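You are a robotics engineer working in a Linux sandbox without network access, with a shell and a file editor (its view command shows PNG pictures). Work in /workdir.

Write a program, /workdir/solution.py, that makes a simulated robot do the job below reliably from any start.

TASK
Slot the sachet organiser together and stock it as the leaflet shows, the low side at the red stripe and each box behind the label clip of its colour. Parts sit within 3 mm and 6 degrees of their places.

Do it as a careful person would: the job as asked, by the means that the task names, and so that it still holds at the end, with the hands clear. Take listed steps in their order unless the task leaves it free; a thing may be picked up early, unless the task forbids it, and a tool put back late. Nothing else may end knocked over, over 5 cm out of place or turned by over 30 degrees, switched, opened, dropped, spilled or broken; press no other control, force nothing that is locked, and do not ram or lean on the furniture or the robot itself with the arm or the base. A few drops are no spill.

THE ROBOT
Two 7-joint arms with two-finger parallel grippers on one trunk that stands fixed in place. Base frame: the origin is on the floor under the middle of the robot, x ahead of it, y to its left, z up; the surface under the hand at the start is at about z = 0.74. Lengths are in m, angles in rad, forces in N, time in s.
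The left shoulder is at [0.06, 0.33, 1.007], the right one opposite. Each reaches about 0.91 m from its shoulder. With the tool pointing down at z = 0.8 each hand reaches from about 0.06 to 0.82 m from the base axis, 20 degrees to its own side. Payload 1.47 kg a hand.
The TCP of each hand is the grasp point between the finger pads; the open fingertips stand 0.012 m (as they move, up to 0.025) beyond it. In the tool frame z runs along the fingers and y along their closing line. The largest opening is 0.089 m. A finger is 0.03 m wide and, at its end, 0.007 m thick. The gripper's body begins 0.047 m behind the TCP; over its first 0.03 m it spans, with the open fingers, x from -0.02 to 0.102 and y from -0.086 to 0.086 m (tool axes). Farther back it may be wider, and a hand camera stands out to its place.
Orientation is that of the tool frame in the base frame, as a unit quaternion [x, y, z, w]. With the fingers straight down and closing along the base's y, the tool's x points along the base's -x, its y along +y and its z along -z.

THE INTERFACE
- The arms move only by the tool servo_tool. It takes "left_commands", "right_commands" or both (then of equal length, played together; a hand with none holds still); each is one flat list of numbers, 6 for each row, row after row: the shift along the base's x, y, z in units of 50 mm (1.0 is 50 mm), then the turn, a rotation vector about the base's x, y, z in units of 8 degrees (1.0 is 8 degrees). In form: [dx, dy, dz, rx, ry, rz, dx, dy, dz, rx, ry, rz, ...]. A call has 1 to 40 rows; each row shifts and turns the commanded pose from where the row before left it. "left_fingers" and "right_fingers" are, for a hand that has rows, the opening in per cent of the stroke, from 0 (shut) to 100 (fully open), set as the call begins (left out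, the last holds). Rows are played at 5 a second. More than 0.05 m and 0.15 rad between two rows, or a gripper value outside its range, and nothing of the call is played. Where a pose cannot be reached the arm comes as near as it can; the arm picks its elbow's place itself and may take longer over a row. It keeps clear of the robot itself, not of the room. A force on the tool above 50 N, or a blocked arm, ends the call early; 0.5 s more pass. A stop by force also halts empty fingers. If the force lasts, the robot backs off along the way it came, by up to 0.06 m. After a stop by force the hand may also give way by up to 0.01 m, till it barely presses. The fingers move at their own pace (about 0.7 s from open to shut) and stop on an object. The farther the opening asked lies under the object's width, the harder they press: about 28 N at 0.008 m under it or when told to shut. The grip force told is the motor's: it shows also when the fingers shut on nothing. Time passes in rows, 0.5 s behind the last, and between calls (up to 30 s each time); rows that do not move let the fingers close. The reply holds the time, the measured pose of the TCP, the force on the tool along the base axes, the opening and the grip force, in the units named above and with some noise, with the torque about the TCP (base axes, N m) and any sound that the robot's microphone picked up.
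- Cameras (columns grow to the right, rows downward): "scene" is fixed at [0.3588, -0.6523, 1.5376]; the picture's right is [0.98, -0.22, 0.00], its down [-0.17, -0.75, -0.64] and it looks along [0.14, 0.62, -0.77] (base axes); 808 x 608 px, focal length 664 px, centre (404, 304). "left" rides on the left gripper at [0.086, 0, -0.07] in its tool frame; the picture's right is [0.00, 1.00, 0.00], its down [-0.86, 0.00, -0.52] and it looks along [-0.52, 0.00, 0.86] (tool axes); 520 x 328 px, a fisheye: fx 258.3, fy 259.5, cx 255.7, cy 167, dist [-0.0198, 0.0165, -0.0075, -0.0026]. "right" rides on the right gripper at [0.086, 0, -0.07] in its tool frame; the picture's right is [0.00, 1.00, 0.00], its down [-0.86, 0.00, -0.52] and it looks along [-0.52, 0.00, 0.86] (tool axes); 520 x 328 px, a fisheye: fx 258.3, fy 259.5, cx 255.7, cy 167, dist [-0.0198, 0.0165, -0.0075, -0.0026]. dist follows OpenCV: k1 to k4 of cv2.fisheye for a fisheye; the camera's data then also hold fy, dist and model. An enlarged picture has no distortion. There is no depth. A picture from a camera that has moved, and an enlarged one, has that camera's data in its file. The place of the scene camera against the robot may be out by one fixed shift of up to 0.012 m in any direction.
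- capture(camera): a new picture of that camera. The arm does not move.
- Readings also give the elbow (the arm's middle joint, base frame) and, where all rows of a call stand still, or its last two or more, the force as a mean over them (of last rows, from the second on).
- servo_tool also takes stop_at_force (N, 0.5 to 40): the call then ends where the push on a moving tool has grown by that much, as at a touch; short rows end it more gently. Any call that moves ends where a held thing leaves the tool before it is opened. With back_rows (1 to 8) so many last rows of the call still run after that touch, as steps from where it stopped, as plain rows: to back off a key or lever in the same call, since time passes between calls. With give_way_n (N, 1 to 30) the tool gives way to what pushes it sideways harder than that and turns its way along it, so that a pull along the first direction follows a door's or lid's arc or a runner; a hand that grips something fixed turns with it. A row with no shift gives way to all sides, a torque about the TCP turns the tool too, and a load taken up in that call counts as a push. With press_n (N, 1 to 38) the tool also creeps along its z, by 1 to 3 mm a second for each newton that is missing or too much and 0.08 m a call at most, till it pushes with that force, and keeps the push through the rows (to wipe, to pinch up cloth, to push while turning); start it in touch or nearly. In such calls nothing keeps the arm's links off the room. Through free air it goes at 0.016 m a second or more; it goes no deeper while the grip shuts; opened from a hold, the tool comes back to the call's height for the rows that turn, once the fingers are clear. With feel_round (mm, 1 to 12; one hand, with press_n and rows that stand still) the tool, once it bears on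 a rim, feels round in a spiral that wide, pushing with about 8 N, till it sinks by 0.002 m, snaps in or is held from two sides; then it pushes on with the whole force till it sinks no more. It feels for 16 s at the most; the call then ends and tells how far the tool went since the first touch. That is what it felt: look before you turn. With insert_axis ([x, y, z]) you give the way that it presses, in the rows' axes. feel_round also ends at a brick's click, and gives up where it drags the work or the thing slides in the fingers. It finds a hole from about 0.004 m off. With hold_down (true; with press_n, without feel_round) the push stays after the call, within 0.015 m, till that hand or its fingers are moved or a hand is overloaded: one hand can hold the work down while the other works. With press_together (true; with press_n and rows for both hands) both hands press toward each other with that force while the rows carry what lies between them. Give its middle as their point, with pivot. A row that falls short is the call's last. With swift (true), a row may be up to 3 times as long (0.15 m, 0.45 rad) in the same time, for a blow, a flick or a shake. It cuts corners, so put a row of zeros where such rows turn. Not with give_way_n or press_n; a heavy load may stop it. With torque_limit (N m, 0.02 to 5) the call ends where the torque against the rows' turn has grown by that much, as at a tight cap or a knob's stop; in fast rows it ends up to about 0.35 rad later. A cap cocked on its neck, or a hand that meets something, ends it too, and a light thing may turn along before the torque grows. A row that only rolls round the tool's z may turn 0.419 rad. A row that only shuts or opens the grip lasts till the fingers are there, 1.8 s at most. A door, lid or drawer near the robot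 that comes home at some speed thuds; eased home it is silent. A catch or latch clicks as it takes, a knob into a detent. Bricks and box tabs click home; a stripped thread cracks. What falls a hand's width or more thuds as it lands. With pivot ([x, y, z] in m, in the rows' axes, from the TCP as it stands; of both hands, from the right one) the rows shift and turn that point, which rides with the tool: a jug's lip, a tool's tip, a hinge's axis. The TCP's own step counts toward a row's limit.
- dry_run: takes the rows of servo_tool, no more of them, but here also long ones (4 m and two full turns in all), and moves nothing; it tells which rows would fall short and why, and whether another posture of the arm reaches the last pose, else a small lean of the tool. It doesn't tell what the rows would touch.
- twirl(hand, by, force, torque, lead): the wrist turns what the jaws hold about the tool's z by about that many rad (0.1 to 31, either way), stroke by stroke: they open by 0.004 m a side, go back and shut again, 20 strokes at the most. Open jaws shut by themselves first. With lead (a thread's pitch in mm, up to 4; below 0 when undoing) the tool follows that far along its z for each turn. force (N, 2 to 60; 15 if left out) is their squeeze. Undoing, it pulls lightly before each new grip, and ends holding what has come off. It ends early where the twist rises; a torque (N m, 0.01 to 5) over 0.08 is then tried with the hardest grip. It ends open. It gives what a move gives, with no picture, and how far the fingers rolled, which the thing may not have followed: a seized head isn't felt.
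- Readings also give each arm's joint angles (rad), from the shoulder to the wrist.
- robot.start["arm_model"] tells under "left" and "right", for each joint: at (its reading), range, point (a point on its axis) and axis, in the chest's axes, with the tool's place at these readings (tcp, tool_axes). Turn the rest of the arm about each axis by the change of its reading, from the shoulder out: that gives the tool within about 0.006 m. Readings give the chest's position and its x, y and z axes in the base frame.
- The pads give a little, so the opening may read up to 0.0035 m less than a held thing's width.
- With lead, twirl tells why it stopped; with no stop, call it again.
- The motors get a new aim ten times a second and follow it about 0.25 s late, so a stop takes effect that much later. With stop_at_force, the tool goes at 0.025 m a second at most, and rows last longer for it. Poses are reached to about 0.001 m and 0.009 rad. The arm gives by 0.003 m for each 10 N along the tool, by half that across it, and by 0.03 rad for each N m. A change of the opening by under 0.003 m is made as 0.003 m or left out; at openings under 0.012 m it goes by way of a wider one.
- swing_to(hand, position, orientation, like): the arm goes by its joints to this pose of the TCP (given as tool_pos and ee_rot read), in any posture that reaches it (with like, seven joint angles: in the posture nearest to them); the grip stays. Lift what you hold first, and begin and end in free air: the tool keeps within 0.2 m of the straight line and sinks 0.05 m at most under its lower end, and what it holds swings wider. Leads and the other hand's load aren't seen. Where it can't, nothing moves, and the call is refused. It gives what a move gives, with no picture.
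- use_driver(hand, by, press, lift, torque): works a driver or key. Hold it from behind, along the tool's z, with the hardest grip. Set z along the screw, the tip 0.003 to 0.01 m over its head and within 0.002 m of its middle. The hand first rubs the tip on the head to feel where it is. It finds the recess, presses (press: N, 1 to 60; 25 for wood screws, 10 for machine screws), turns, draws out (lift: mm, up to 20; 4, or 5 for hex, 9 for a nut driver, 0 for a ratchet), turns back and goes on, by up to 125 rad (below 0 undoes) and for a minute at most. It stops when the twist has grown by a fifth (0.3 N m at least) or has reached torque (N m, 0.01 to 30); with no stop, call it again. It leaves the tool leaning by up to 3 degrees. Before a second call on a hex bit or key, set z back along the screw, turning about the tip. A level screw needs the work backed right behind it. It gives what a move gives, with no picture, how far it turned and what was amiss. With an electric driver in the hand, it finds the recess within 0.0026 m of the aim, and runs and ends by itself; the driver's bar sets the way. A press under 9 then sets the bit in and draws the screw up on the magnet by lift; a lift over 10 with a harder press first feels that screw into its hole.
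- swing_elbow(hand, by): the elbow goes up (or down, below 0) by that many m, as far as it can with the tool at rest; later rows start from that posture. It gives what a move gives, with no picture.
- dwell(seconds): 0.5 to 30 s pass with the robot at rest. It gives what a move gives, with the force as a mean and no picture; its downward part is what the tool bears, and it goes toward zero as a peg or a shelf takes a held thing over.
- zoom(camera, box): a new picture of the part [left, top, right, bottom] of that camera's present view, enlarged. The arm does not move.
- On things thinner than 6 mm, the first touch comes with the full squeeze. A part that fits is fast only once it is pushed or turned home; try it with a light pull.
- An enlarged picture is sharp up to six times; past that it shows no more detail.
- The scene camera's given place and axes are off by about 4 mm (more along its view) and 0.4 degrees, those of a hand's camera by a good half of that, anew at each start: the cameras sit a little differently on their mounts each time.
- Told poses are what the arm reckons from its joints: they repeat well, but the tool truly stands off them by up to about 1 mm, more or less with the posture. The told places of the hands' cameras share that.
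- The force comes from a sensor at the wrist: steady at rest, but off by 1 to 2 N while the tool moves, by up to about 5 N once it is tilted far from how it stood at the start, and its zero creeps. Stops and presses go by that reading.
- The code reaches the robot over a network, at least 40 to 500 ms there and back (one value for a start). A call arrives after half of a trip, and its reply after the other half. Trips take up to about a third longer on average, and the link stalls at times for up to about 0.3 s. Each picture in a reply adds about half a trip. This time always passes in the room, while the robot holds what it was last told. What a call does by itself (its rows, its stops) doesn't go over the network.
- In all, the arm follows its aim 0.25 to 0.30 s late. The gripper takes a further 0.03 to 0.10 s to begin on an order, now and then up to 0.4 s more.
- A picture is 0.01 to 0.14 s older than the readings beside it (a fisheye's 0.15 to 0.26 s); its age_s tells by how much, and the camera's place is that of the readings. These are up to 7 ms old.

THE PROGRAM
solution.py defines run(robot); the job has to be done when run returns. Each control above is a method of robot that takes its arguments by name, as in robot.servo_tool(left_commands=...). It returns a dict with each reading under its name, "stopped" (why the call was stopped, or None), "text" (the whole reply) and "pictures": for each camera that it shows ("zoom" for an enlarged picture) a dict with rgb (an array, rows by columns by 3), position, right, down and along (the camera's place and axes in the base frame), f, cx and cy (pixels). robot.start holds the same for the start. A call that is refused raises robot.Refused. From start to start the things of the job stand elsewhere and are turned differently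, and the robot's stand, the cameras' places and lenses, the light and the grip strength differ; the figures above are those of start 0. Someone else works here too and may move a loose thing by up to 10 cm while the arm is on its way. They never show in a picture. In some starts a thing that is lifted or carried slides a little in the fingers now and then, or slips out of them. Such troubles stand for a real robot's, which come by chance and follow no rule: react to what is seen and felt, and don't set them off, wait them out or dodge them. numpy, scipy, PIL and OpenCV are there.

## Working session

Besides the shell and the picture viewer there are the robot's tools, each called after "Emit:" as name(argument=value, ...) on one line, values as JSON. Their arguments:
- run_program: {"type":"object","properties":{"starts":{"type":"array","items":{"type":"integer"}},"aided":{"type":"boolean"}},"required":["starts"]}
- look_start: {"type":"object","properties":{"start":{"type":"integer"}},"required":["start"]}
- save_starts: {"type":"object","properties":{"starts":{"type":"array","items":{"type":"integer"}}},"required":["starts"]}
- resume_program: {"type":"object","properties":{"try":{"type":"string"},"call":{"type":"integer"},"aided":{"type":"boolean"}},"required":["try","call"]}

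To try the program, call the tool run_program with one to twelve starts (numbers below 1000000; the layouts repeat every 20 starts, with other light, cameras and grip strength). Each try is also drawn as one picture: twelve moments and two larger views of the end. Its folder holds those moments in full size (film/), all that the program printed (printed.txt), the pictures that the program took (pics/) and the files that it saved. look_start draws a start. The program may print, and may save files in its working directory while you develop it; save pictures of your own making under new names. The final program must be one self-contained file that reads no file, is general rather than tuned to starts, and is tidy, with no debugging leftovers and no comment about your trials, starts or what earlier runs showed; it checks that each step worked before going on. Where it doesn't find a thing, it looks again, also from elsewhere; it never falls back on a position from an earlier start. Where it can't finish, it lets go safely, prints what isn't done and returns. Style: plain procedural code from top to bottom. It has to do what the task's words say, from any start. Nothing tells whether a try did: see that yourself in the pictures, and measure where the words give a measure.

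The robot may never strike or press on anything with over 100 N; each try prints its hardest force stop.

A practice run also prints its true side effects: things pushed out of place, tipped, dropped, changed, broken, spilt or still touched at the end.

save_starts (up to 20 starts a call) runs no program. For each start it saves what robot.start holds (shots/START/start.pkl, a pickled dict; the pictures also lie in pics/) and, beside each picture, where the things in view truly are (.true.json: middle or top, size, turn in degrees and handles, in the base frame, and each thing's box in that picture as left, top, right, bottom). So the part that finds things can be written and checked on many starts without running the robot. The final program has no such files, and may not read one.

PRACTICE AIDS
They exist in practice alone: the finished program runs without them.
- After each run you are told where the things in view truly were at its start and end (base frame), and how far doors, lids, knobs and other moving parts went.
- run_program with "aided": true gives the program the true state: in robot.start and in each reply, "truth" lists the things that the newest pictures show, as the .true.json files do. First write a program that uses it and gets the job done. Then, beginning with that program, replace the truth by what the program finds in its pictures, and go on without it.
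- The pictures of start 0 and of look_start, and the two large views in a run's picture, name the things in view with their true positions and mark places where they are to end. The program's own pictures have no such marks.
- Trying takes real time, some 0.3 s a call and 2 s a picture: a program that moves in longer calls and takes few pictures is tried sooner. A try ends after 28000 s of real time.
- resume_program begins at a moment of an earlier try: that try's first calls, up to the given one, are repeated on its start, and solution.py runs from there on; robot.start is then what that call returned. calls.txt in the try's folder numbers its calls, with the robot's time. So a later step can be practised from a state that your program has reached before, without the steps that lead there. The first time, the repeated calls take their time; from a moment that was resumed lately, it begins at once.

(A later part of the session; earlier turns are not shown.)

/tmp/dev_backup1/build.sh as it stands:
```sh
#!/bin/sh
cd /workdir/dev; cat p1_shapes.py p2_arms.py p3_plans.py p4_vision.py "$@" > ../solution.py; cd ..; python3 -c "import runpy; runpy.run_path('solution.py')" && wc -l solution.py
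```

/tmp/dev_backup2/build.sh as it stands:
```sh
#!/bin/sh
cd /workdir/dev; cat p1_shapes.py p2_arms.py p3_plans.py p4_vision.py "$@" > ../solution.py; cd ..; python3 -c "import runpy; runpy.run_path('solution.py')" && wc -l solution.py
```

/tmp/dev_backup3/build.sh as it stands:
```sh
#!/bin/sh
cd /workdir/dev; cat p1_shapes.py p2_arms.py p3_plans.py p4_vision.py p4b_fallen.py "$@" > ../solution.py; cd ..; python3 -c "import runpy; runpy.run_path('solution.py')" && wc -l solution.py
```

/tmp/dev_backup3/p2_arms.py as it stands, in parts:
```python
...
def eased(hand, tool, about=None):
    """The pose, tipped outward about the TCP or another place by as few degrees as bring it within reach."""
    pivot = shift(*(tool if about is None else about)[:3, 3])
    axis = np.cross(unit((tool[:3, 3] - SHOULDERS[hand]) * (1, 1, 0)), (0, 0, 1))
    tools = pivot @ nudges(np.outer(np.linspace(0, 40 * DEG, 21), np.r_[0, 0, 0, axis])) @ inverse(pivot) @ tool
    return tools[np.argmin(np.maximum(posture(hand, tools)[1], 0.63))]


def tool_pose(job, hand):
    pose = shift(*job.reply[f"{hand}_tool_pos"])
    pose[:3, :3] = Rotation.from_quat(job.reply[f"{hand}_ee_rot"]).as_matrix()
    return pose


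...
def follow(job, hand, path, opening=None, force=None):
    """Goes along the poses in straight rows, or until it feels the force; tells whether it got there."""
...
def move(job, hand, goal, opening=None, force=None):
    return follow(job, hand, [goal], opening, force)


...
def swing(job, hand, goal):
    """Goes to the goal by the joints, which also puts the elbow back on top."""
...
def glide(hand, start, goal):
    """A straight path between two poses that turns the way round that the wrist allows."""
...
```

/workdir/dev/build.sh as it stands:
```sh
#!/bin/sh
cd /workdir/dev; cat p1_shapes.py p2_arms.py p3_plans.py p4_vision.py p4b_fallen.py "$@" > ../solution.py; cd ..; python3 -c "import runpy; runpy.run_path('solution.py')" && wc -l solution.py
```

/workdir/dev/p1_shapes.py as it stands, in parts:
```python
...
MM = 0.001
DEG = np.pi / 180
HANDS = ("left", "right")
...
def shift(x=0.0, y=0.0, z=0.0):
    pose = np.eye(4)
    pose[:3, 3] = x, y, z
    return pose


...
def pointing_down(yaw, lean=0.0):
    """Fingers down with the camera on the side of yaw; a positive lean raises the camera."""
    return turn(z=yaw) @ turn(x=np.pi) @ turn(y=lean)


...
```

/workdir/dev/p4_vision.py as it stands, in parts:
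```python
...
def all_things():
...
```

```bash
cd /workdir; awk '$1+0>=560' runs/021_start132/log.txt | cut -c1-200 | head -230
```

```text
 564  locate = pink clip v67 True 0.78 err (-1.4 0.7 0.2|-0.1)
 566  STOP call 234 servo_tool force [459. 158. 799.] [ 0.  0. -1.]
 566  MOVED call 234 servo_tool green box [465. 206. 740.] -> [472. 214. 740.] dyaw -2 tilt 0 hand [450. 159. 912.]
 573  search pink clip call 235
 586   fallen_pose = pink clip v68-70 0.67 mid [500. 160. 751.] tilt 3 TRUE d [ 1. -2. -0.] tilt 0
 597   fallen_pose = pink clip v68-73 0.63 mid [501. 160. 751.] tilt 1 TRUE d [ 0. -2.  0.] tilt 0
 597  search = pink clip on None mid [501. 160. 751.] tilt 1 TRUE d [ 0. -2.  0.] tilt 0
 597 pick = False (195.2 -631.7 -562.4|57.2) w 28.1
 597 pick pink clip right cost 14.6 grip [-20.   0.  34.] lean -30 call 249 directly
 611  locate = pink clip v74 True 0.76 err (-0.4 -0.7 0.4|-0.1)
 612  STOP call 254 servo_tool force [470. 158. 792.] [ 0.  0. -0.]
 612  MOVED call 254 servo_tool green box [472. 214. 740.] -> [475. 219. 740.] dyaw -2 tilt 0 hand [455. 158. 912.]
 619  search pink clip call 255
 634   locate = base v77 True 0.51 err (-1.0 -1.2 0.0|-0.4)
 634   fallen_pose = pink clip v75-77 0.73 mid [501. 159. 752.] tilt 1 TRUE d [ 0. -1. -1.] tilt 0
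 645   fallen_pose = pink clip v75-80 0.62 mid [501. 159. 752.] tilt 1 TRUE d [ 0. -1. -1.] tilt 0
 645  search = pink clip on None mid [501. 159. 752.] tilt 1 TRUE d [ 0. -1. -1.] tilt 0
 645 pick = False (598.0 -632.4 -0.0|57.2) w 28.1
 645 pick pink clip right cost 16.4 grip [-0.  0. 28.] lean 0 call 269 by table
 657  locate = pink clip v81 True 0.73 err (0.6 -1.1 -0.5|-0.8)
 667 pick = True (0.4 -0.7 -0.5|-1.0) w 34.0
 667 set_down [ 0.61 -0.4   0.74]
 681  lower = h 0.9
 684 set_down = None (1.0 2.0 0.0|-1.0)
 684 pick pink clip right cost 8.4 grip [-16.   0.  31.] lean 40 call 281 directly
 688  locate = pink clip v82 True 0.66 err (2.1 1.2 0.0|-0.5)
 698 pick = True (2.2 -0.1 0.7|-0.3) w 12.0
 698 put 
 705  locate = base v83 True 0.57 err (-0.2 -0.9 0.0|-0.5)
 705  sight = hand (0.9 -0.5 0.2|-0.2) w 12.0
 708  locate = base v84 True 0.61 err (-0.2 -1.4 0.0|-0.4)
 708  sight = hand (1.8 -0.3 0.2|-0.6) w 12.0
 713  lower = h -0.3
 713  insert = True h -0.3 (1.0 -2.1 0.0|-0.4) track [ 0.  -1.3 -0.3 -0.1 -0.2  0.1]
 716 put = True (1.7 -0.9 0.0|-0.4)
 716 pick red clip right cost 3.4 grip [-9.  0. 31.] lean 20 call 294 directly
 716  MOVED call 295 swing_to wall 1 [709. 133. 746.] -> [704. 131. 746.] dyaw 2 tilt 0 hand [751.  68. 912.]
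 716  MOVED call 295 swing_to wall 2 [671.  -4. 746.] -> [667. -16. 752.] dyaw 2 tilt 13 hand [751.  68. 912.]
 716  MOVED call 295 swing_to wall 3 [652. -72. 746.] -> [650. -86. 748.] dyaw 2 tilt 14 hand [751.  68. 912.]
 716  MOVED call 295 swing_to wall 4 [690.  65. 746.] -> [686.  60. 746.] dyaw 2 tilt 3 hand [751.  68. 912.]
 716  MOVED call 295 swing_to low rail [735.  16. 754.] -> [731.   5. 754.] dyaw 2 tilt 11 hand [751.  68. 912.]
 716  MOVED call 295 swing_to medium rail [681.  31. 754.] -> [675.  16. 754.] dyaw 2 tilt 12 hand [751.  68. 912.]
 716  MOVED call 295 swing_to tall rail [626.  46. 754.] -> [619.  26. 756.] dyaw 2 tilt 15 hand [751.  68. 912.]
 716  MOVED call 295 swing_to pink clip [755.  85. 786.] -> [748.  69. 820.] dyaw 1 tilt 11 hand [751.  68. 912.]
 719  locate = red clip v85 True 0.83 err (-1.4 0.0 0.0|-0.7)
 720  STOP call 298 servo_tool force [ 508. -124.  817.] [0. 0. 1.]
 726  search red clip call 299
 739   locate = wall rack v88 True 0.68 err (63.0 77.2 0.0|157.7) tilt 14
 739   fallen_pose = red clip v86-88 0.76 mid [ 496. -101.  752.] tilt 1 TRUE d [-0. -2. -1.] tilt 0
 750   fallen_pose = red clip v86-91 0.79 mid [ 496. -102.  751.] tilt 0 TRUE d [ 0. -1. -0.] tilt 0
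 750  search = red clip on None mid [ 496. -102.  751.] tilt 0 TRUE d [ 0. -1. -0.] tilt 0
 750 pick = False (53.7 2.6 -149.8|-17.8) w 88.4
 750 pick red clip right cost 3.1 grip [-9.  0. 31.] lean 20 call 313 directly
 759  locate = red clip v92 True 0.80 err (1.6 -0.2 -0.4|-0.3)
 768 pick = True (0.9 -0.0 -0.8|0.6) w 12.0
 768 put 
 773  locate = base v93 False 0.11/0.04 err (-2.9 1.0 0.0|1.6)
 773  sight = hand (-0.1 -0.2 -1.4|-0.3) tilt 2 w 12.0
 778  locate = base v94 True 0.27/0.28 err (-0.6 0.2 0.0|-0.0)
 778  sight = hand (-1.5 1.9 -3.4|0.3) tilt 12 w 12.0
 782  locate = base v95 True 0.20/0.20 err (1.7 -1.5 0.0|-0.2)
 782  sight = hand (0.6 0.6 -1.1|0.1) tilt 2 w 12.0
 787  locate = base v96 False 0.19/0.19 err (1.7 -1.5 0.0|-0.2)
 787  sight = hand (0.9 0.3 -0.3|-0.4) w 12.0
 791  locate = base v97 True 0.24/0.24 err (0.8 -0.7 0.0|-0.3)
 791  sight = hand (0.1 0.2 -1.5|-0.3) tilt 2 w 12.0
 796  locate = base v98 False 0.16/0.05 err (0.8 -0.7 0.0|-0.3)
 796  sight = hand (0.3 -0.1 -1.1|-0.4) w 12.0
 800  locate = base v99 True 0.23/0.23 err (0.8 -1.0 0.0|-0.3)
 800  sight = hand (0.4 0.0 -0.9|-0.2) tilt 2 w 12.0
 804  locate = base v100 False 0.19/0.07 err (0.8 -1.0 0.0|-0.3)
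 804  sight = hand (0.6 0.0 -0.6|-0.3) w 12.0
 808  locate = base v101 True 0.23/0.23 err (0.8 -0.6 0.0|-0.3)
 808  sight = hand (0.0 0.3 -1.0|-0.3) tilt 2 w 12.0
 813  locate = base v102 False 0.16/0.16 err (0.8 -0.6 0.0|-0.3)
 813  sight = hand (-0.1 0.1 -0.6|-0.4) w 12.0
 817  locate = base v103 True 0.22/0.22 err (1.8 -0.1 0.0|-0.1)
 817  sight = hand (0.4 -0.3 -1.2|-0.2) tilt 2 w 12.0
 822  locate = base v104 False 0.19/0.07 err (1.8 -0.1 0.0|-0.1)
 822  sight = hand (0.4 -0.0 -0.1|0.1) w 12.0
 826  locate = base v105 True 0.24/0.24 err (0.7 -0.5 0.0|-0.3)
 826  sight = hand (0.0 -0.6 -1.3|0.2) tilt 2 w 12.0
 831  locate = base v106 False 0.16/0.16 err (0.7 -0.5 0.0|-0.3)
 831  sight = hand (0.4 -1.0 -1.3|-0.3) w 12.0
 835  locate = base v107 True 0.23/0.23 err (1.1 -0.3 0.0|-0.2)
 835  sight = hand (-0.4 -0.4 -0.4|-0.3) tilt 2 w 12.0
 840  locate = base v108 False 0.18/0.07 err (1.1 -0.3 0.0|-0.2)
 840  sight = hand (0.3 0.1 -1.4|-0.2) w 12.0
 840 put = False (0.3 0.1 -1.4|-0.2)
 840 recover red clip (0.3 0.1 -1.4|-0.2) w 12.0
 840  set_down [ 0.61 -0.4   0.74]
 856   lower = h 0.5
 860  set_down = None (2.0 -2.0 0.0|0.0)
 860  search base call 356
 872   locate = base v111 True 0.21/0.21 0.00 err (-0.2 -1.2 0.0|0.0)
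 872  search = base on None mid [677.  28. 747.] tilt 0 TRUE d [ 1. -0.  0.] tilt 0
 872 pick red clip right cost 3.6 grip [-9.  0. 31.] lean -20 call 363 directly
 882  locate = red clip v112 True 0.88 err (-2.0 0.1 0.0|0.2)
 891 pick = True (-1.8 -0.0 0.3|0.1) w 12.0
 891 put 
 896  locate = base v113 False 0.10/0.07 err (-0.2 -1.2 0.0|0.0)
 896  sight = hand (-1.7 -0.0 0.4|0.1) tilt 2 w 12.0
 901  locate = base v114 True 0.31/0.07 err (0.0 -0.5 0.0|-0.3)
 901  sight = hand (-3.8 2.1 -1.9|0.4) tilt 12 w 12.0
 906  locate = base v115 False 0.14/0.06 err (0.0 -0.5 0.0|-0.3)
 906  sight = hand (-2.0 -0.2 0.2|-0.5) tilt 2 w 12.0
 910  locate = base v116 True 0.28/0.25 0.02 err (-2.9 0.7 0.0|-0.4)
 910  sight = hand (-3.5 2.2 -2.2|0.0) tilt 12 w 12.0
 914  locate = base v117 False 0.11/0.07 err (-2.9 0.7 0.0|-0.4)
 914  sight = hand (-2.6 -0.1 0.3|0.4) tilt 2 w 12.0
 918  locate = base v118 True 0.28/0.24 0.02 err (-2.5 0.4 0.0|-0.4)
 918  sight = hand (-3.8 2.1 -2.2|-0.1) tilt 12 w 12.0
 924  locate = base v119 False 0.10/0.07 err (-2.5 0.4 0.0|-0.4)
 924  sight = hand (-2.2 -0.3 0.4|-0.5) tilt 2 w 12.0
 928  locate = base v120 True 0.30/0.06 0.02 err (-0.6 -0.2 0.0|-0.3)
 928  sight = hand (-4.1 1.2 -1.7|0.0) tilt 12 w 12.0
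 934  locate = base v121 False 0.11/0.08 err (-0.6 -0.2 0.0|-0.3)
 934  sight = hand (-2.3 -0.5 -0.2|-0.5) tilt 2 w 12.0
 938  locate = base v122 True 0.28/0.07 0.03 err (1.1 -1.6 0.0|-0.2)
 938  sight = hand (-3.6 2.4 -2.0|0.0) tilt 12 w 12.0
 942  locate = base v123 False 0.11/0.07 err (1.1 -1.6 0.0|-0.2)
 942  sight = hand (-2.8 0.3 -0.3|-0.4) tilt 2 w 12.0
 946  locate = base v124 True 0.29/0.05 err (0.6 -0.6 0.0|-0.2)
 946  sight = hand (-3.8 1.5 -1.9|0.1) tilt 12 w 12.0
 951  locate = base v125 False 0.12/0.07 err (0.6 -0.6 0.0|-0.2)
 951  sight = hand (-3.2 0.7 -2.1|-0.4) tilt 2 w 12.0
 955  locate = base v126 True 0.28/0.12 err (1.2 -0.6 0.0|-0.2)
 955  sight = hand (-3.5 1.6 -1.9|0.2) tilt 12 w 12.0
 960  locate = base v127 False 0.11/0.07 err (1.2 -0.6 0.0|-0.2)
 960  sight = hand (-2.1 0.1 -0.1|-0.4) tilt 2 w 12.0
 964  locate = base v128 True 0.30/0.06 err (-0.7 -0.4 0.0|-0.3)
 964  sight = hand (-3.9 1.9 -2.6|0.1) tilt 12 w 12.0
 964 put = False (-3.9 1.9 -2.6|0.1) tilt 12
 964 recover red clip (-3.9 1.9 -2.6|0.1) tilt 12 w 12.0
 964  set_down [ 0.61 -0.4   0.74]
 982   lower = h -0.3
 985  set_down = None (-2.0 -1.0 0.0|0.0)
 985  search base call 407
 995   locate = base v131 False 0.18/0.18 0.01 err (-0.7 -0.4 0.0|-0.3)
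1012   locate = base v134 False 0.17/0.17 0.00 err (-0.7 -0.4 0.0|-0.3)
1054   locate = base v145 True 0.17/0.21 0.21 err (-0.5 -0.9 0.0|0.1)
1054  search = base on None mid [677.  29. 747.] tilt 0 TRUE d [ 1. -1.  0.] tilt 0
1054 pick red clip right cost 8.6 grip [-9.  0. 31.] lean -20 call 444 directly
1064  locate = red clip v146 True 0.91 err (-2.7 -0.7 0.0|-0.2)
1074 pick = True (-2.7 0.6 0.0|-0.3) w 12.0
1074 put 
1079  locate = base v147 False 0.11/0.08 err (-0.5 -0.9 0.0|0.1)
1079  sight = hand (-2.7 -0.1 -0.2|0.0) tilt 2 w 12.0
1084  locate = base v148 True 0.30/0.07 err (-1.2 -0.7 0.0|-0.4)
1084  sight = hand (-4.7 2.4 -2.9|0.3) tilt 12 w 12.0
1088  locate = base v149 False 0.10/0.07 err (-1.2 -0.7 0.0|-0.4)
1088  sight = hand (-3.2 0.4 -2.5|-0.5) tilt 2 w 12.0
1092  locate = base v150 True 0.29/0.06 err (-3.2 0.4 0.0|-0.4)
1092  sight = hand (-4.6 1.8 -2.1|-0.0) tilt 12 w 12.0
1097  locate = base v151 False 0.10/0.07 err (-3.2 0.4 0.0|-0.4)
1097  sight = hand (-3.2 0.4 -0.3|-0.5) tilt 2 w 12.0
1101  locate = base v152 True 0.30/0.06 0.02 err (-2.6 0.5 0.0|-0.4)
1101  sight = hand (-4.1 2.4 -2.2|0.0) tilt 12 w 12.0
1107  locate = base v153 False 0.12/0.08 err (-2.6 0.5 0.0|-0.4)
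1107  sight = hand (-2.5 -0.4 -0.3|-0.5) tilt 2 w 12.0
1111  locate = base v154 True 0.30/0.30 0.20 err (-0.4 -0.2 0.0|-0.4)
1111  sight = hand (-4.3 2.0 -2.9|-0.0) tilt 12 w 12.0
1116  locate = base v155 False 0.13/0.05 err (-0.4 -0.2 0.0|-0.4)
1116  sight = hand (-2.6 0.9 -1.3|-0.4) tilt 2 w 12.0
1120  locate = base v156 True 0.28/0.24 0.01 err (-2.0 0.4 0.0|-0.4)
1120  sight = hand (-4.3 2.2 -3.1|0.0) tilt 12 w 12.0
1126  locate = base v157 False 0.11/0.07 err (-2.0 0.4 0.0|-0.4)
1126  sight = hand (-2.6 0.2 -0.8|-0.4) tilt 2 w 12.0
1130  locate = base v158 True 0.28/0.11 0.02 err (-0.1 -0.9 0.0|-0.3)
1130  sight = hand (-4.2 2.2 -2.2|0.0) tilt 12 w 12.0
1136  locate = base v159 False 0.12/0.05 err (-0.1 -0.9 0.0|-0.3)
1136  sight = hand (-2.4 0.3 -0.1|-0.4) tilt 2 w 12.0
1140  locate = base v160 True 0.30/0.05 err (-0.8 -0.2 0.0|-0.4)
1140  sight = hand (-4.2 2.1 -2.6|0.2) tilt 12 w 12.0
1145  locate = base v161 False 0.11/0.08 err (-0.8 -0.2 0.0|-0.4)
1145  sight = hand (-3.6 0.1 -2.3|-0.3) tilt 2 w 12.0
1150  locate = base v162 True 0.30/0.07 err (0.0 -0.7 0.0|-0.3)
1150  sight = hand (-4.8 1.6 -3.1|0.2) tilt 12 w 12.0
1150 put = False (-4.8 1.6 -3.1|0.2) tilt 12
1150 recover red clip (-4.8 1.6 -3.1|0.2) tilt 12 w 12.0
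1150  set_down [ 0.61 -0.4   0.74]
1166   lower = h -0.2
1170  set_down = None (-2.0 -1.0 0.0|0.0)
1170  search base call 488
1182   locate = base v165 True 0.21/0.21 0.00 err (0.2 -1.0 0.0|0.1)
1182  search = base on None mid [677.  28. 747.] tilt 0 TRUE d [ 1. -0.  0.] tilt 0
1182 pick red clip right cost 8.5 grip [ 9.  0. 31.] lean 20 call 495 directly
1194  locate = red clip v166 True 0.91 err (-0.3 -1.8 0.0|0.6)
1203 pick = True (0.1 0.2 -0.4|-0.4) w 12.0
1203 put 
1210  locate = base v167 True 0.23/0.22 0.01 err (0.4 -0.3 0.0|-0.1)
1210  sight = hand (0.6 -1.0 -1.8|0.0) tilt 2 w 12.0
1215  locate = base v168 False 0.20/0.03 err (0.4 -0.3 0.0|-0.1)
1215  sight = hand (0.7 -0.3 -0.5|0.1) w 12.0
1219  locate = base v169 True 0.24/0.24 err (0.3 -1.0 0.0|-0.3)
1219  sight = hand (0.7 0.0 -0.3|-0.2) tilt 2 w 12.0
1224  locate = base v170 False 0.19/0.02 err (0.3 -1.0 0.0|-0.3)
1224  sight = hand (0.8 0.3 -0.7|-0.0) w 12.0
1228  locate = base v171 True 0.22/0.22 err (1.3 -0.2 0.0|-0.3)
1228  sight = hand (0.8 -0.7 -1.4|-0.0) tilt 2 w 12.0
1233  locate = base v172 False 0.18/0.03 err (1.3 -0.2 0.0|-0.3)
1233  sight = hand (0.3 0.0 -0.2|-0.1) w 12.0
1237  locate = base v173 True 0.23/0.23 err (1.6 -0.6 0.0|-0.3)
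1237  sight = hand (0.3 0.4 -1.0|-0.3) tilt 2 w 12.0
1242  locate = base v174 False 0.17/0.03 err (1.6 -0.6 0.0|-0.3)
1242  sight = hand (-0.2 0.3 -0.8|-0.4) w 12.0
1246  locate = base v175 True 0.23/0.23 err (0.6 -1.3 0.0|-0.3)
1246  sight = hand (0.7 -0.5 -1.1|-0.3) tilt 2 w 12.0
1251  locate = base v176 False 0.19/0.02 err (0.6 -1.3 0.0|-0.3)
1251  sight = hand (0.9 0.5 -0.1|-0.3) tilt 1 w 12.0
1255  locate = base v177 True 0.22/0.22 err (1.0 -1.0 0.0|-0.2)
1255  sight = hand (0.9 0.6 -0.8|-0.5) tilt 2 w 12.0
1260  locate = base v178 False 0.18/0.11 err (1.0 -1.0 0.0|-0.2)
1260  sight = hand (0.3 0.4 -0.8|-0.4) w 12.0
1263  locate = base v179 True 0.22/0.22 err (1.1 -1.0 0.0|-0.3)
1263  sight = hand (1.0 0.3 -1.0|-0.4) tilt 2 w 12.0
1268  locate = base v180 False 0.18/0.12 err (1.1 -1.0 0.0|-0.3)
1268  sight = hand (0.3 0.5 -0.3|-0.4) w 12.0
1272  locate = base v181 True 0.23/0.24 err (0.7 -0.5 0.0|-0.3)
1272  sight = hand (1.0 0.2 -1.0|-0.4) tilt 2 w 12.0
1277  locate = base v182 False 0.19/0.11 err (0.7 -0.5 0.0|-0.3)
1277  sight = hand (0.9 0.7 -1.3|-0.5) w 12.0
1277 put = False (0.9 0.7 -1.3|-0.5)
1277 recover red clip (0.9 0.7 -1.3|-0.5) w 12.0
1277  set_down [ 0.61 -0.4   0.74]
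1296   lower = h 0.5
1299  set_down = None (1.0 -1.0 0.0|0.0)
1299  search base call 539
1311   locate = base v185 False 0.18/0.18 0.01 err (0.7 -0.5 0.0|-0.3)
1327   locate = base v188 False 0.16/0.16 0.04 err (0.7 -0.5 0.0|-0.3)
```

```bash
cd /workdir; awk '$1+0<=215' runs/021_start132/log.txt | cut -c1-170 | head -70; grep -h "insert =" runs/021_start1{23,27,34}/log.txt | cut -c1-120
```

```text
   0 get_bearings 
  21  locate = base v8 True 0.00/0.50 err (-0.9 -3.4 0.0|-0.8)
  32  locate = base v10 True 0.34/0.34 err (2.7 -4.3 0.0|-0.6)
  32  calibrate = right 0.67 [ 1.08 -2.88  4.05  0.09 -0.11 -0.06] (-0.9 -1.4 0.0|-0.5)
  47  locate = base v13 True 0.56 err (0.1 -1.4 0.0|-0.2)
  47  calibrate = left 0.55 [-1.   -0.06 -1.02 -0.13 -0.   -0.  ] (-0.9 -1.2 0.0|-0.3)
  47  locate = rail rack v8 True 0.00/0.39 0.27 err (1.0 2.2 0.0|0.5)
  47  locate = wall rack v8 True 0.00/0.49 0.39 err (2.0 -2.1 0.0|-0.5)
  47  locate = blue box v8 True 0.00/0.46 0.24 err 
  47  locate = green box v8 True 0.00/0.66 0.38 err (2.1 -2.2 0.0|-0.0)
  47  locate = yellow box v8 True 0.00/0.50 0.49 err 
  47  locate = pink box v8 True 0.00/0.60 0.18 err (-2.0 0.6 0.0|-0.5)
  47  locate = red box v8 True 0.00/0.67 0.49 err (-1.4 -1.8 0.0|0.0)
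  47  locate = brown box v8 True 0.00/0.72 0.34 err (-0.5 -0.7 0.0|-0.4)
  47  locate = blue clip v8 True 0.00/0.65 err 
  47  locate = green clip v8 True 0.00/0.57 err (-1.4 -2.0 0.0|-1.0)
  47  locate = yellow clip v8 True 0.00/0.54 err 
  47  locate = pink clip v8 True 0.00/0.51 err (0.2 -3.5 0.0|-1.6)
  47  locate = red clip v8 True 0.00/0.56 err (-2.7 0.1 0.0|-0.9)
  47  locate = brown clip v8 True 0.00/0.63 err (-1.5 -1.1 0.0|-0.1)
  47 pick wall 1 left cost 15.0 grip [-48.   0.  52.] lean 20 call 31 by hand
  79  locate = wall rack v15 True 0.47/0.49 0.47 err (2.0 -0.1 0.0|-0.2)
  79 pick = False (31.9 -2.0 -112.4|-0.4) w 88.8
  79 pick wall 1 left cost 15.8 grip [-33.   0.  57.] lean -20 call 33 by hand
  90  locate = wall rack v16 True 0.32/0.45 0.32 err (1.0 -0.7 0.0|-0.3)
  90 pick = False (32.7 -0.5 -106.7|-0.2) w 88.8
  90 pick wall 1 left cost 15.0 grip [-48.   0.  52.] lean 20 call 35 by hand
 101  locate = wall rack v17 True 0.51 err (1.2 -1.4 0.0|-0.2)
 109 pick = True (-0.5 0.1 0.0|-0.2) w 4.8
 109 hand_over at [0.36  0.    0.963] yaw -90 to [52.  0. 92.] lean -30 call 40
 130 hand_over = True (1.8 0.6 0.9|-0.0) w 4.8
 130 put 
 140  locate = base v19 True 0.62 err (0.2 -1.8 0.0|-0.4)
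 140  sight = hand (4.4 4.4 -3.7|-0.1) tilt 6 w 4.8
 145  locate = base v20 True 0.60 err (-0.6 -0.1 0.0|-0.5)
 145  sight = hand (1.1 0.7 0.2|-0.2) w 4.8
 150  lower = h 0.1
 150  insert = True h 0.1 (0.2 1.4 0.0|-0.5) track [-0.9  0.7  0.1 -0.4  0.3 -0.1]
 154 put = True (0.4 0.4 0.0|-0.5)
 154 pick wall 4 right cost 2.7 grip [ 4.  0. 74.] lean -10 call 59 directly
 157  locate = wall rack v21 True 0.67 err (2.0 -40.6 0.0|-0.4)
 165 pick = True (1.4 -0.4 -0.4|-0.3) w 5.2
 165 put 
 171  locate = base v22 True 0.59 err (0.3 -1.2 0.0|-0.4)
 171  sight = hand (6.7 7.0 -6.1|0.9) tilt 8 w 4.8
 176  locate = base v23 True 0.70 err (-1.2 -0.2 0.0|-0.5)
 176  sight = hand (3.4 3.2 -3.0|-0.1) tilt 4 w 4.8
 180  lower = h -0.1
 180  insert = True h -0.1 (0.5 0.5 0.0|-0.5) track [-1.2 -0.  -0.1  0.   0.1 -0.2]
 184 put = True (0.5 0.5 0.0|-0.5)
 184 pick wall 2 right cost 1.0 grip [ 4.  0. 74.] lean -10 call 72 directly
 187  locate = wall rack v24 True 0.65 err (1.4 -40.4 0.0|-0.2)
 195 pick = True (1.7 -0.5 -0.3|0.1) w 4.8
 195 put 
 201  locate = base v25 True 0.71 err (-1.2 -0.1 0.0|-0.4)
 201  sight = hand (1.2 0.6 -0.7|-0.3) w 4.8
 206  locate = base v26 True 0.61 err (-0.9 -0.4 0.0|-0.5)
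 206  sight = hand (0.3 -0.0 -0.8|0.2) w 4.8
 210  lower = h 0.2
 210  insert = True h 0.2 (0.1 0.9 0.0|0.5) track [-1.5  0.1  0.2 -0.1  0.2  0.2]
 213 put = True (0.1 0.9 0.0|0.5)
 213 pick wall 3 right cost 0.1 grip [ 0.  0. 67.] lean 0 call 85 directly
  96  insert = True h 0.1 (-0.5 -1.2 0.0|-0.0) track [ 0.7 -0.4  0.1 -0.   0.1  0.2]
 134  insert = True h 6.1 (-1.7 -0.4 0.0|0.2) tilt 1 track [-0.6 -0.4  6.1 -0.5 -1.7  0.5]
 158  insert = True h -0.8 (-0.6 0.1 0.0|0.0) track [ 0.4 -0.1 -0.8 -0.1 -0.1 -0.3]
 188  insert = True h -0.1 (-0.0 -0.5 0.0|0.1) track [-0.1 -0.7 -0.1 -0.   0.1  0.2]
 239  insert = True h -0.1 (1.1 -0.4 0.0|0.1) track [-0.5  0.4 -0.1  0.2  0.1 -0. ]
 285  insert = True h -0.4 (0.3 -0.2 0.0|0.2) track [ 0.1  0.  -0.4  0.2 -0.1  0.2]
 334  insert = True h -0.6 (-1.0 1.4 0.0|0.1) track [-0.5  0.8 -0.6 -0.1 -0.1  0. ]
 381  insert = True h -0.3 (-0.7 -0.9 0.0|-0.0) track [ 0.4 -0.4 -0.3 -0.   0.1 -0.1]
 491  insert = True h 0.3 (-0.7 0.0 0.0|0.2) track [-1.3  0.   0.3  0.1  0.3 -0.1]
 520  insert = True h -0.2 (-0.0 -0.4 0.0|0.1) track [ 0.7 -0.2 -0.2 -0.1 -0.3 -0.2]
 552  insert = True h 1.8  track [-0.2 -0.1  1.8  0.  -0.2  0. ]
 576  insert = True h 0.1  track [-0.5  0.1  0.1  0.1  0.1  0.2]
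 607  insert = True h -0.2 (-0.5 0.1 0.0|0.1) track [-0.2 -0.1 -0.2  0.1  0.1  0.1]
 651  insert = True h -0.0  track [ 0.3 -0.  -0.  -0.1 -0.1  0. ]
 696  insert = True h 0.4 (-1.6 -0.8 0.0|1.1) track [-1.4  0.6  0.4  0.3 -0.  -0.3]
 732  insert = True h 7.0  track [-0.3 -0.   7.   0.1  0.   0.1]
 769  insert = True h 0.6  track [-0.1  1.6  0.6 -0.1 -0.  -0.1]
 810  insert = True h -0.1  track [ 0.2  1.1 -0.1  0.2  0.2 -0.2]
 862  insert = True h 0.2 (-0.2 -0.1 0.0|0.1) track [-0.8  2.1  0.2  0.1  0.3  0.1]
 951  insert = True h -0.1 (-0.9 0.4 0.0|0.0) track [-0.6 -0.1 -0.1  0.1 -0.1  0.2]
 990  insert = True h 1.1 (0.4 -1.7 -0.0|-0.9) track [ 0.1 -0.1  1.1  0.3  0.   0.1]
 115  insert = True h -0.2 (-0.0 -0.8 0.0|0.4) track [-0.6 -0.7 -0.2  0.2  0.2 -0.1]
 147  insert = True h -0.0 (-0.8 -0.9 0.0|0.4) track [-0.8 -0.7 -0.   0.1  0.1  0.1]
 176  insert = True h 0.1 (-0.6 -0.2 0.0|0.4) track [-1.4 -0.2  0.1 -0.1  0.2 -0.1]
 211  insert = True h -0.2 (-0.3 0.1 0.0|0.4) tilt 1 track [-0.6 -1.  -0.2 -0.8  0.2  0. ]
 259  insert = True h 0.1 (0.1 -0.6 0.0|-0.4) track [ 0.1 -1.1  0.1 -0.  -0.1  0. ]
 317  insert = True h -0.0 (0.9 -0.4 0.0|-0.3) track [ 0.6 -0.3 -0.  -0.1 -0.2 -0.1]
 369  insert = True h -0.1 (-1.3 -0.3 0.0|-0.4) track [-0.9  0.1 -0.1 -0.2  0.1  0.1]
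 417  insert = True h -0.5 (0.7 0.8 0.0|-0.4) track [ 0.9  0.4 -0.5 -0.1 -0.1 -0.1]
 454  insert = True h -0.1 (0.1 -0.8 0.0|-0.4) tilt 1 track [ 0.6 -1.3 -0.1 -0.2 -0.2  0.1]
 660  insert = True h -0.2  track [ 0.2 -1.  -0.2 -0.2 -0.1 -0.1]
 689  insert = True h -0.8 (-0.9 0.7 0.0|0.5) track [-0.5  0.8 -0.8  0.2  0.2  0.2]
 719  insert = True h -0.0 (-0.0 -1.0 0.0|0.5) tilt 1 track [ 1.  -1.7 -0.  -0.3 -0.2  0.2]
 748  insert = True h -0.0  track [-0.4  0.7 -0.   0.1  0.2  0.1]
 799  insert = True h 0.2  track [ 0.8 -0.9  0.2 -0.1 -0.2 -0.3]
 852  insert = True h 0.6  track [-0.1 -1.3  0.6 -0.3  0.1  0.1]
 895  insert = True h 0.3 (0.7 2.6 0.0|-0.6) track [ 0.3  1.1  0.3 -0.   0.   0.1]
 932  insert = True h 0.3  track [ 0.4  0.8  0.3 -0.  -0.2  0.1]
 978  insert = True h -0.1 (1.3 -1.1 -0.0|0.4) track [ 0.9  0.3 -0.1 -0.2 -0.2  0.1]
1032  insert = True h 0.6 (1.1 -1.4 -0.0|0.4) track [ 0.4 -0.4  0.6 -0.1  0.1  0.2]
1078  insert = True h 0.5 (-0.2 -1.5 0.0|0.5) track [-0.1 -1.4  0.5  0.1 -0.1  0.2]
1125  insert = True h 0.6 (1.2 -0.8 -0.0|0.4) track [1.4 0.3 0.6 0.1 0.  0.2]
 115  insert = True h 0.1 (1.1 0.3 0.0|0.0) track [0.2 0.3 0.1 0.1 0.  0.3]
 146  insert = True h 0.2 (-0.3 -0.7 0.0|-0.0) track [ 0.  -0.2  0.2  0.2 -0.1  0.1]
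 178  insert = True h 0.1 (0.6 -0.1 0.0|-0.0) track [ 0.6  0.   0.1 -0.  -0.2 -0.1]
 217  insert = True h -0.1 (0.1 0.6 0.0|-0.1) track [-0.3 -0.5 -0.1 -0.1 -0.1  0.2]
 272  insert = True h 0.5 (-0.6 0.7 0.0|-0.2) track [ 1.2  0.3  0.5 -0.1  0.1 -0.3]
 331  insert = True h -0.0 (-1.0 0.8 0.0|-0.1) track [-0.1  0.2 -0.   0.  -0.  -0.1]
 389  insert = True h -0.5 (-0.6 0.2 0.0|-0.1) track [-0.1  0.  -0.5  0.   0.1 -0.1]
 440  insert = True h -0.2 (0.9 -0.1 0.0|0.0) track [ 0.2 -0.3 -0.2 -0.1 -0.2 -0.2]
 480  insert = True h 0.2  track [ 0.8 -0.2  0.2  0.2  0.1  0.3]
 519  insert = True h 0.3 (0.8 -0.0 -0.0|-0.1) track [ 0.6  0.1  0.3  0.   0.1 -0.2]
 558  insert = True h 0.1 (-1.7 -1.2 -0.0|-0.1) track [-0.7 -1.1  0.1 -0.2  0.2 -0. ]
 644  insert = True h 0.1 (0.9 0.6 0.0|-0.0) tilt 1 track [ 0.7  1.   0.1  0.2 -0.4 -0. ]
 681  insert = True h -0.4  track [-0.7 -0.9 -0.4 -0.1  0.   0.1]
 734  insert = True h 0.1  track [-0.1  0.3  0.1  0.1  0.1  0. ]
 794  insert = True h 0.6 (1.0 -0.2 0.0|0.1) track [ 0.6 -0.7  0.6 -0.3  0.  -0.1]
 834  insert = True h 0.5  track [ 0.   0.8  0.5  0.3 -0.  -0.3]
 874  insert = True h 0.6  track [-1.1 -0.2  0.6  0.2 -0.  -0. ]
 923  insert = True h 0.9  track [-1.3  0.3  0.9 -0.1  0.4 -0.2]
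 987  insert = True h 0.6 (0.6 0.3 0.0|-0.1) track [ 0.3 -1.9  0.6 -0.2  0.3  0.3]
1026  insert = True h 0.4 (-0.3 0.2 0.0|-0.1) track [-0.3  0.8  0.4  0.2  0.1  0. ]
1064  insert = True h 0.5 (-1.7 0.4 0.0|0.0) track [-1.4  0.3  0.5  0.2  0.2 -0. ]
```

```bash
cd /workdir; cat > dev/x7.py <<'EOF'


def run(robot):
    job = SimpleNamespace(robot=robot, reply=robot.start, things=all_things(), hand="left", aims={}, casts={}, mounts={})
    job.aims = {hand: tool_pose(job, hand) for hand in HANDS}
    rng = np.random.default_rng(0)
    def show(tag, goal):
        d = tool_pose(job, 'right'); e = (d[:3, 3] - goal[:3, 3]) / MM
        r = Rotation.from_matrix(d[:3, :3] @ goal[:3, :3].T).as_rotvec() / DEG
        return '%s %s %s' % (tag, e.round(1), r.round(1))
    swing(job, 'left', shift(0.25, 0.62, 1.08) @ pointing_down(1))
    for i in range(8):
        a = shift(0.4, -0.35, 1.0) @ pointing_down(rng.uniform(-2, 2))
        swing(job, 'right', a); out = [show('swing', a)]
        g = eased('right', shift(rng.uniform(0.45, 0.7), rng.uniform(-0.1, 0.1), 1.08) @ pointing_down(rng.uniform(-2, 2), rng.uniform(-.3, .3)))
        follow(job, 'right', glide('right', job.aims['right'], g)); out.append(show('glide', g))
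        g = shift(z=-0.04) @ g
        move(job, 'right', g, force=8); out.append(show('hover', g))
        job.reply = robot.dwell(seconds=1); out.append(show('dwell', g))
        if i % 2: job.aims['right'] = tool_pose(job, 'right')
        g = shift(z=-0.1) @ g
        move(job, 'right', g, force=7); out.append(show('down%d' % (i % 2), g))
        job.aims['right'] = tool_pose(job, 'right')
        move(job, 'right', g, force=7); out.append(show('trim', g))
        job.reply = robot.dwell(seconds=1); out.append(show('dwell', g))
        job.aims['right'] = tool_pose(job, 'right')
        move(job, 'right', g); out.append(show('trim', g))
        move(job, 'right', shift(z=0.1) @ g)
        print(i, *out, sep='\n  ')
EOF
sh dev/build.sh x7.py
```

```text
1308 solution.py
```

Emit:
run_program(starts=[0])

```text
start 0: the program ran to its end; ended at 173 s after 73 calls; force stops 0; side effects: none; picture: runs/022_start0/film.png
truly, at the start (base frame, m): organiser base middle [0.66, 0.043, 0.747], turned 154.0 degrees; sloping wall middle [0.679, -0.14, 0.797], turned -111.0 degrees; sloping wall middle [0.665, -0.178, 0.797], turned -111.0 degrees; sloping wall middle [0.65, -0.215, 0.797], turned -111.0 degrees; sloping wall middle [0.636, -0.253, 0.797], turned -111.0 degrees; low rail middle [0.627, 0.323, 0.769], turned -80.0 degrees; medium rail middle [0.667, 0.33, 0.778], turned -80.0 degrees; tall rail middle [0.706, 0.338, 0.787], turned -80.0 degrees; green label clip middle [0.466, 0.095, 0.751], turned -103.0 degrees; green tea box middle [0.43, 0.283, 0.777], turned -77.0 degrees; red label clip middle [0.533, -0.153, 0.751], turned -109.0 degrees; spiced tea box middle [0.517, -0.317, 0.777], turned -8.0 degrees; pink label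 clip middle [0.438, 0.176, 0.751], turned -101.0 degrees; sweetener box middle [0.498, 0.433, 0.777], turned -109.0 degrees; brown label clip middle [0.446, -0.067, 0.751], turned -56.0 degrees; sugar box middle [0.556, -0.421, 0.796], turned 163.0 degrees
truly, at the end (base frame, m): organiser base middle [0.66, 0.043, 0.747], turned 154.0 degrees; sloping wall middle [0.679, -0.14, 0.797], turned -111.0 degrees; sloping wall middle [0.665, -0.178, 0.797], turned -111.0 degrees; sloping wall middle [0.65, -0.215, 0.797], turned -111.0 degrees; sloping wall middle [0.636, -0.253, 0.797], turned -111.0 degrees; low rail middle [0.627, 0.323, 0.769], turned -80.0 degrees; medium rail middle [0.667, 0.33, 0.778], turned -80.0 degrees; tall rail middle [0.706, 0.338, 0.787], turned -80.0 degrees; green label clip middle [0.466, 0.095, 0.751], turned -103.0 degrees; green tea box middle [0.43, 0.283, 0.777], turned -77.0 degrees; red label clip middle [0.533, -0.153, 0.751], turned -109.0 degrees; spiced tea box middle [0.517, -0.317, 0.777], turned -8.0 degrees; pink label clip middle [0.438, 0.176, 0.751], turned -101.0 degrees; sweetener box middle [0.498, 0.433, 0.777], turned -109.0 degrees; brown label clip middle [0.446, -0.067, 0.751], turned -56.0 degrees; sugar box middle [0.556, -0.421, 0.796], turned 163.0 degrees
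 [-0.3 -0.1 -0. ]
  down0 [-0.  -0.7  0.2] [-0.2 -0.  -0. ]
  trim [-0.   0.   0.6] [ 0.2 -0.2 -0. ]
  dwell [-0.   0.   0.5] [ 0.2 -0.2 -0. ]
  trim [ 0.3  0.2 -0.4] [-0.2  0.4 -0. ]
1
  swing [ 0.  -0.6  0.3] [0.1 0.1 0. ]
  glide [-0.2  0.3 -1.2] [-0.2  0.1 -0.1]
  hover [-0.7 -0.6 -0.4] [ 0.1 -0.   0.1]
  dwell [-0.9 -0.4 -0.5] [ 0.1 -0.   0.1]
  down1 [-0.1  0.4 -0. ] [ 0.1 -0.   0.1]
  trim [0.  0.4 0.1] [ 0.1 -0.   0.1]
  dwell [0.  0.4 0.1] [ 0.1 -0.   0.1]
  trim [-0.1 -0.8 -0. ] [ 0.1 -0.   0.1]
2
  swing [-0.7 -0.3 -0.5] [ 0.1 -0.1  0. ]
  glide [-0.6  1.8  1.9] [ 0.2 -0.2  0.1]
  hover [-0.4  1.1  1.2] [ 0.1 -0.1  0.3]
  dwell [-0.4  1.1  1.2] [ 0.2 -0.2  0.3]
  down0 [-0.5  1.2  1.3] [ 0.1 -0.1  0.3]
  trim [ 0.2 -0.2  0.2] [-0.3 -0.  -0.3]
  dwell [0.2 0.  0.3] [-0.3 -0.  -0.3]
  trim [ 0.3 -0.1 -0.2] [0.2 0.1 0.1]
3
  swing [-0.9 -0.6 -0.2] [-0.1 -0.1 -0.2]
  glide [-0.7  0.4 -0.1] [-0.1  0.1  0.1]
  hover [-0.3  0.7  0.2] [ 0.   0.  -0.1]
  dwell [-0.4  0.8  0.3] [ 0.   0.  -0.1]
  down1 [ 0.  -0.5 -0. ] [ 0.   0.  -0.1]
  trim [-0.1 -0.4  0.9] [ 0.   0.  -0.1]
  dwell [-0.1 -0.4  0.8] [ 0.   0.  -0.1]
  trim [ 0.1  0.6 -0.6] [ 0.   0.  -0.1]
4
  swing [-0.5 -0.2 -0.1] [ 0.1  0.1 -0.1]
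  glide [ 0.   1.5 -0.5] [-0.   0.   0.1]
  hover [ 0.2  0.8 -0.9] [0.1 0.2 0. ]
  dwell [ 0.1  1.  -0.6] [0.1 0.2 0. ]
  down0 [ 0.3  0.8 -0.3] [0.1 0.2 0. ]
  trim [ 0.2 -0.5 -0.6] [0.1 0.2 0. ]
  dwell [ 0.1 -0.4 -0.6] [0.1 0.2 0. ]
  trim [0.1 0.7 0.5] [-0.1 -0.5  0. ]
5
  swing [-0.3 -0.4  0. ] [ 0.2 -0.2  0.1]
  glide [ 0.1  0.1 -0.2] [-0.1  0.2 -0.1]
  hover [-0.   0.2 -0.1] [ 0.1 -0.  -0.1]
  dwell [-0.1  0.4  0.1] [ 0.1 -0.  -0.1]
  down1 [-0.  -0.2 -0.3] [ 0.1 -0.  -0.1]
  trim [-0.  -0.2 -0.3] [ 0.1 -0.  -0.1]
  dwell [-0.  -0.2 -0.3] [ 0.1 -0.  -0.1]
  trim [-0.1  0.  -0.3] [-0.3  0.1  0.5]
6
  swing [-0.4 -0.8 -0.1] [-0.1 -0.4  0.2]
  glide [ 0.1 -0.3 -0.8] [ 0.1  0.2 -0.1]
  hover [-0.5 -0.  -0.1] [ 0.2  0.1 -0.1]
  dwell [-0.6  0.1 -0.1] [ 0.2  0.1 -0.1]
  down0 [-0.4 -0.  -0.3] [ 0.2  0.1 -0.1]
  trim [-0.2 -0.   0.2] [-0.2  0.1 -0.1]
  dwell [-0.1 -0.   0.2] [-0.2  0.1 -0.1]
  trim [-0.1  0.1 -0. ] [-0.  -0.   0.3]
7
  swing [-0.6 -0.3  0.1] [ 0.  -0.3 -0.2]
  glide [-0.1 -0.4 -0.7] [-0.1 -0.2  0.1]
  hover [-0.1 -1.3 -0.8] [-0.  -0.2 -0.1]
  dwell [ 0.  -1.2 -0.5] [-0.  -0.2 -0.1]
  down1 [-0.1 -0.1 -0.6] [-0.1  0.3 -0.2]
  trim [-0.2  0.1 -0.2] [ 0.   0.2 -0.2]
  dwell [-0.2  0.1 -0.3] [ 0.   0.2 -0.2]
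  trim [0.1 0.1 0.4] [-0.1 -0.2  0.6]
```

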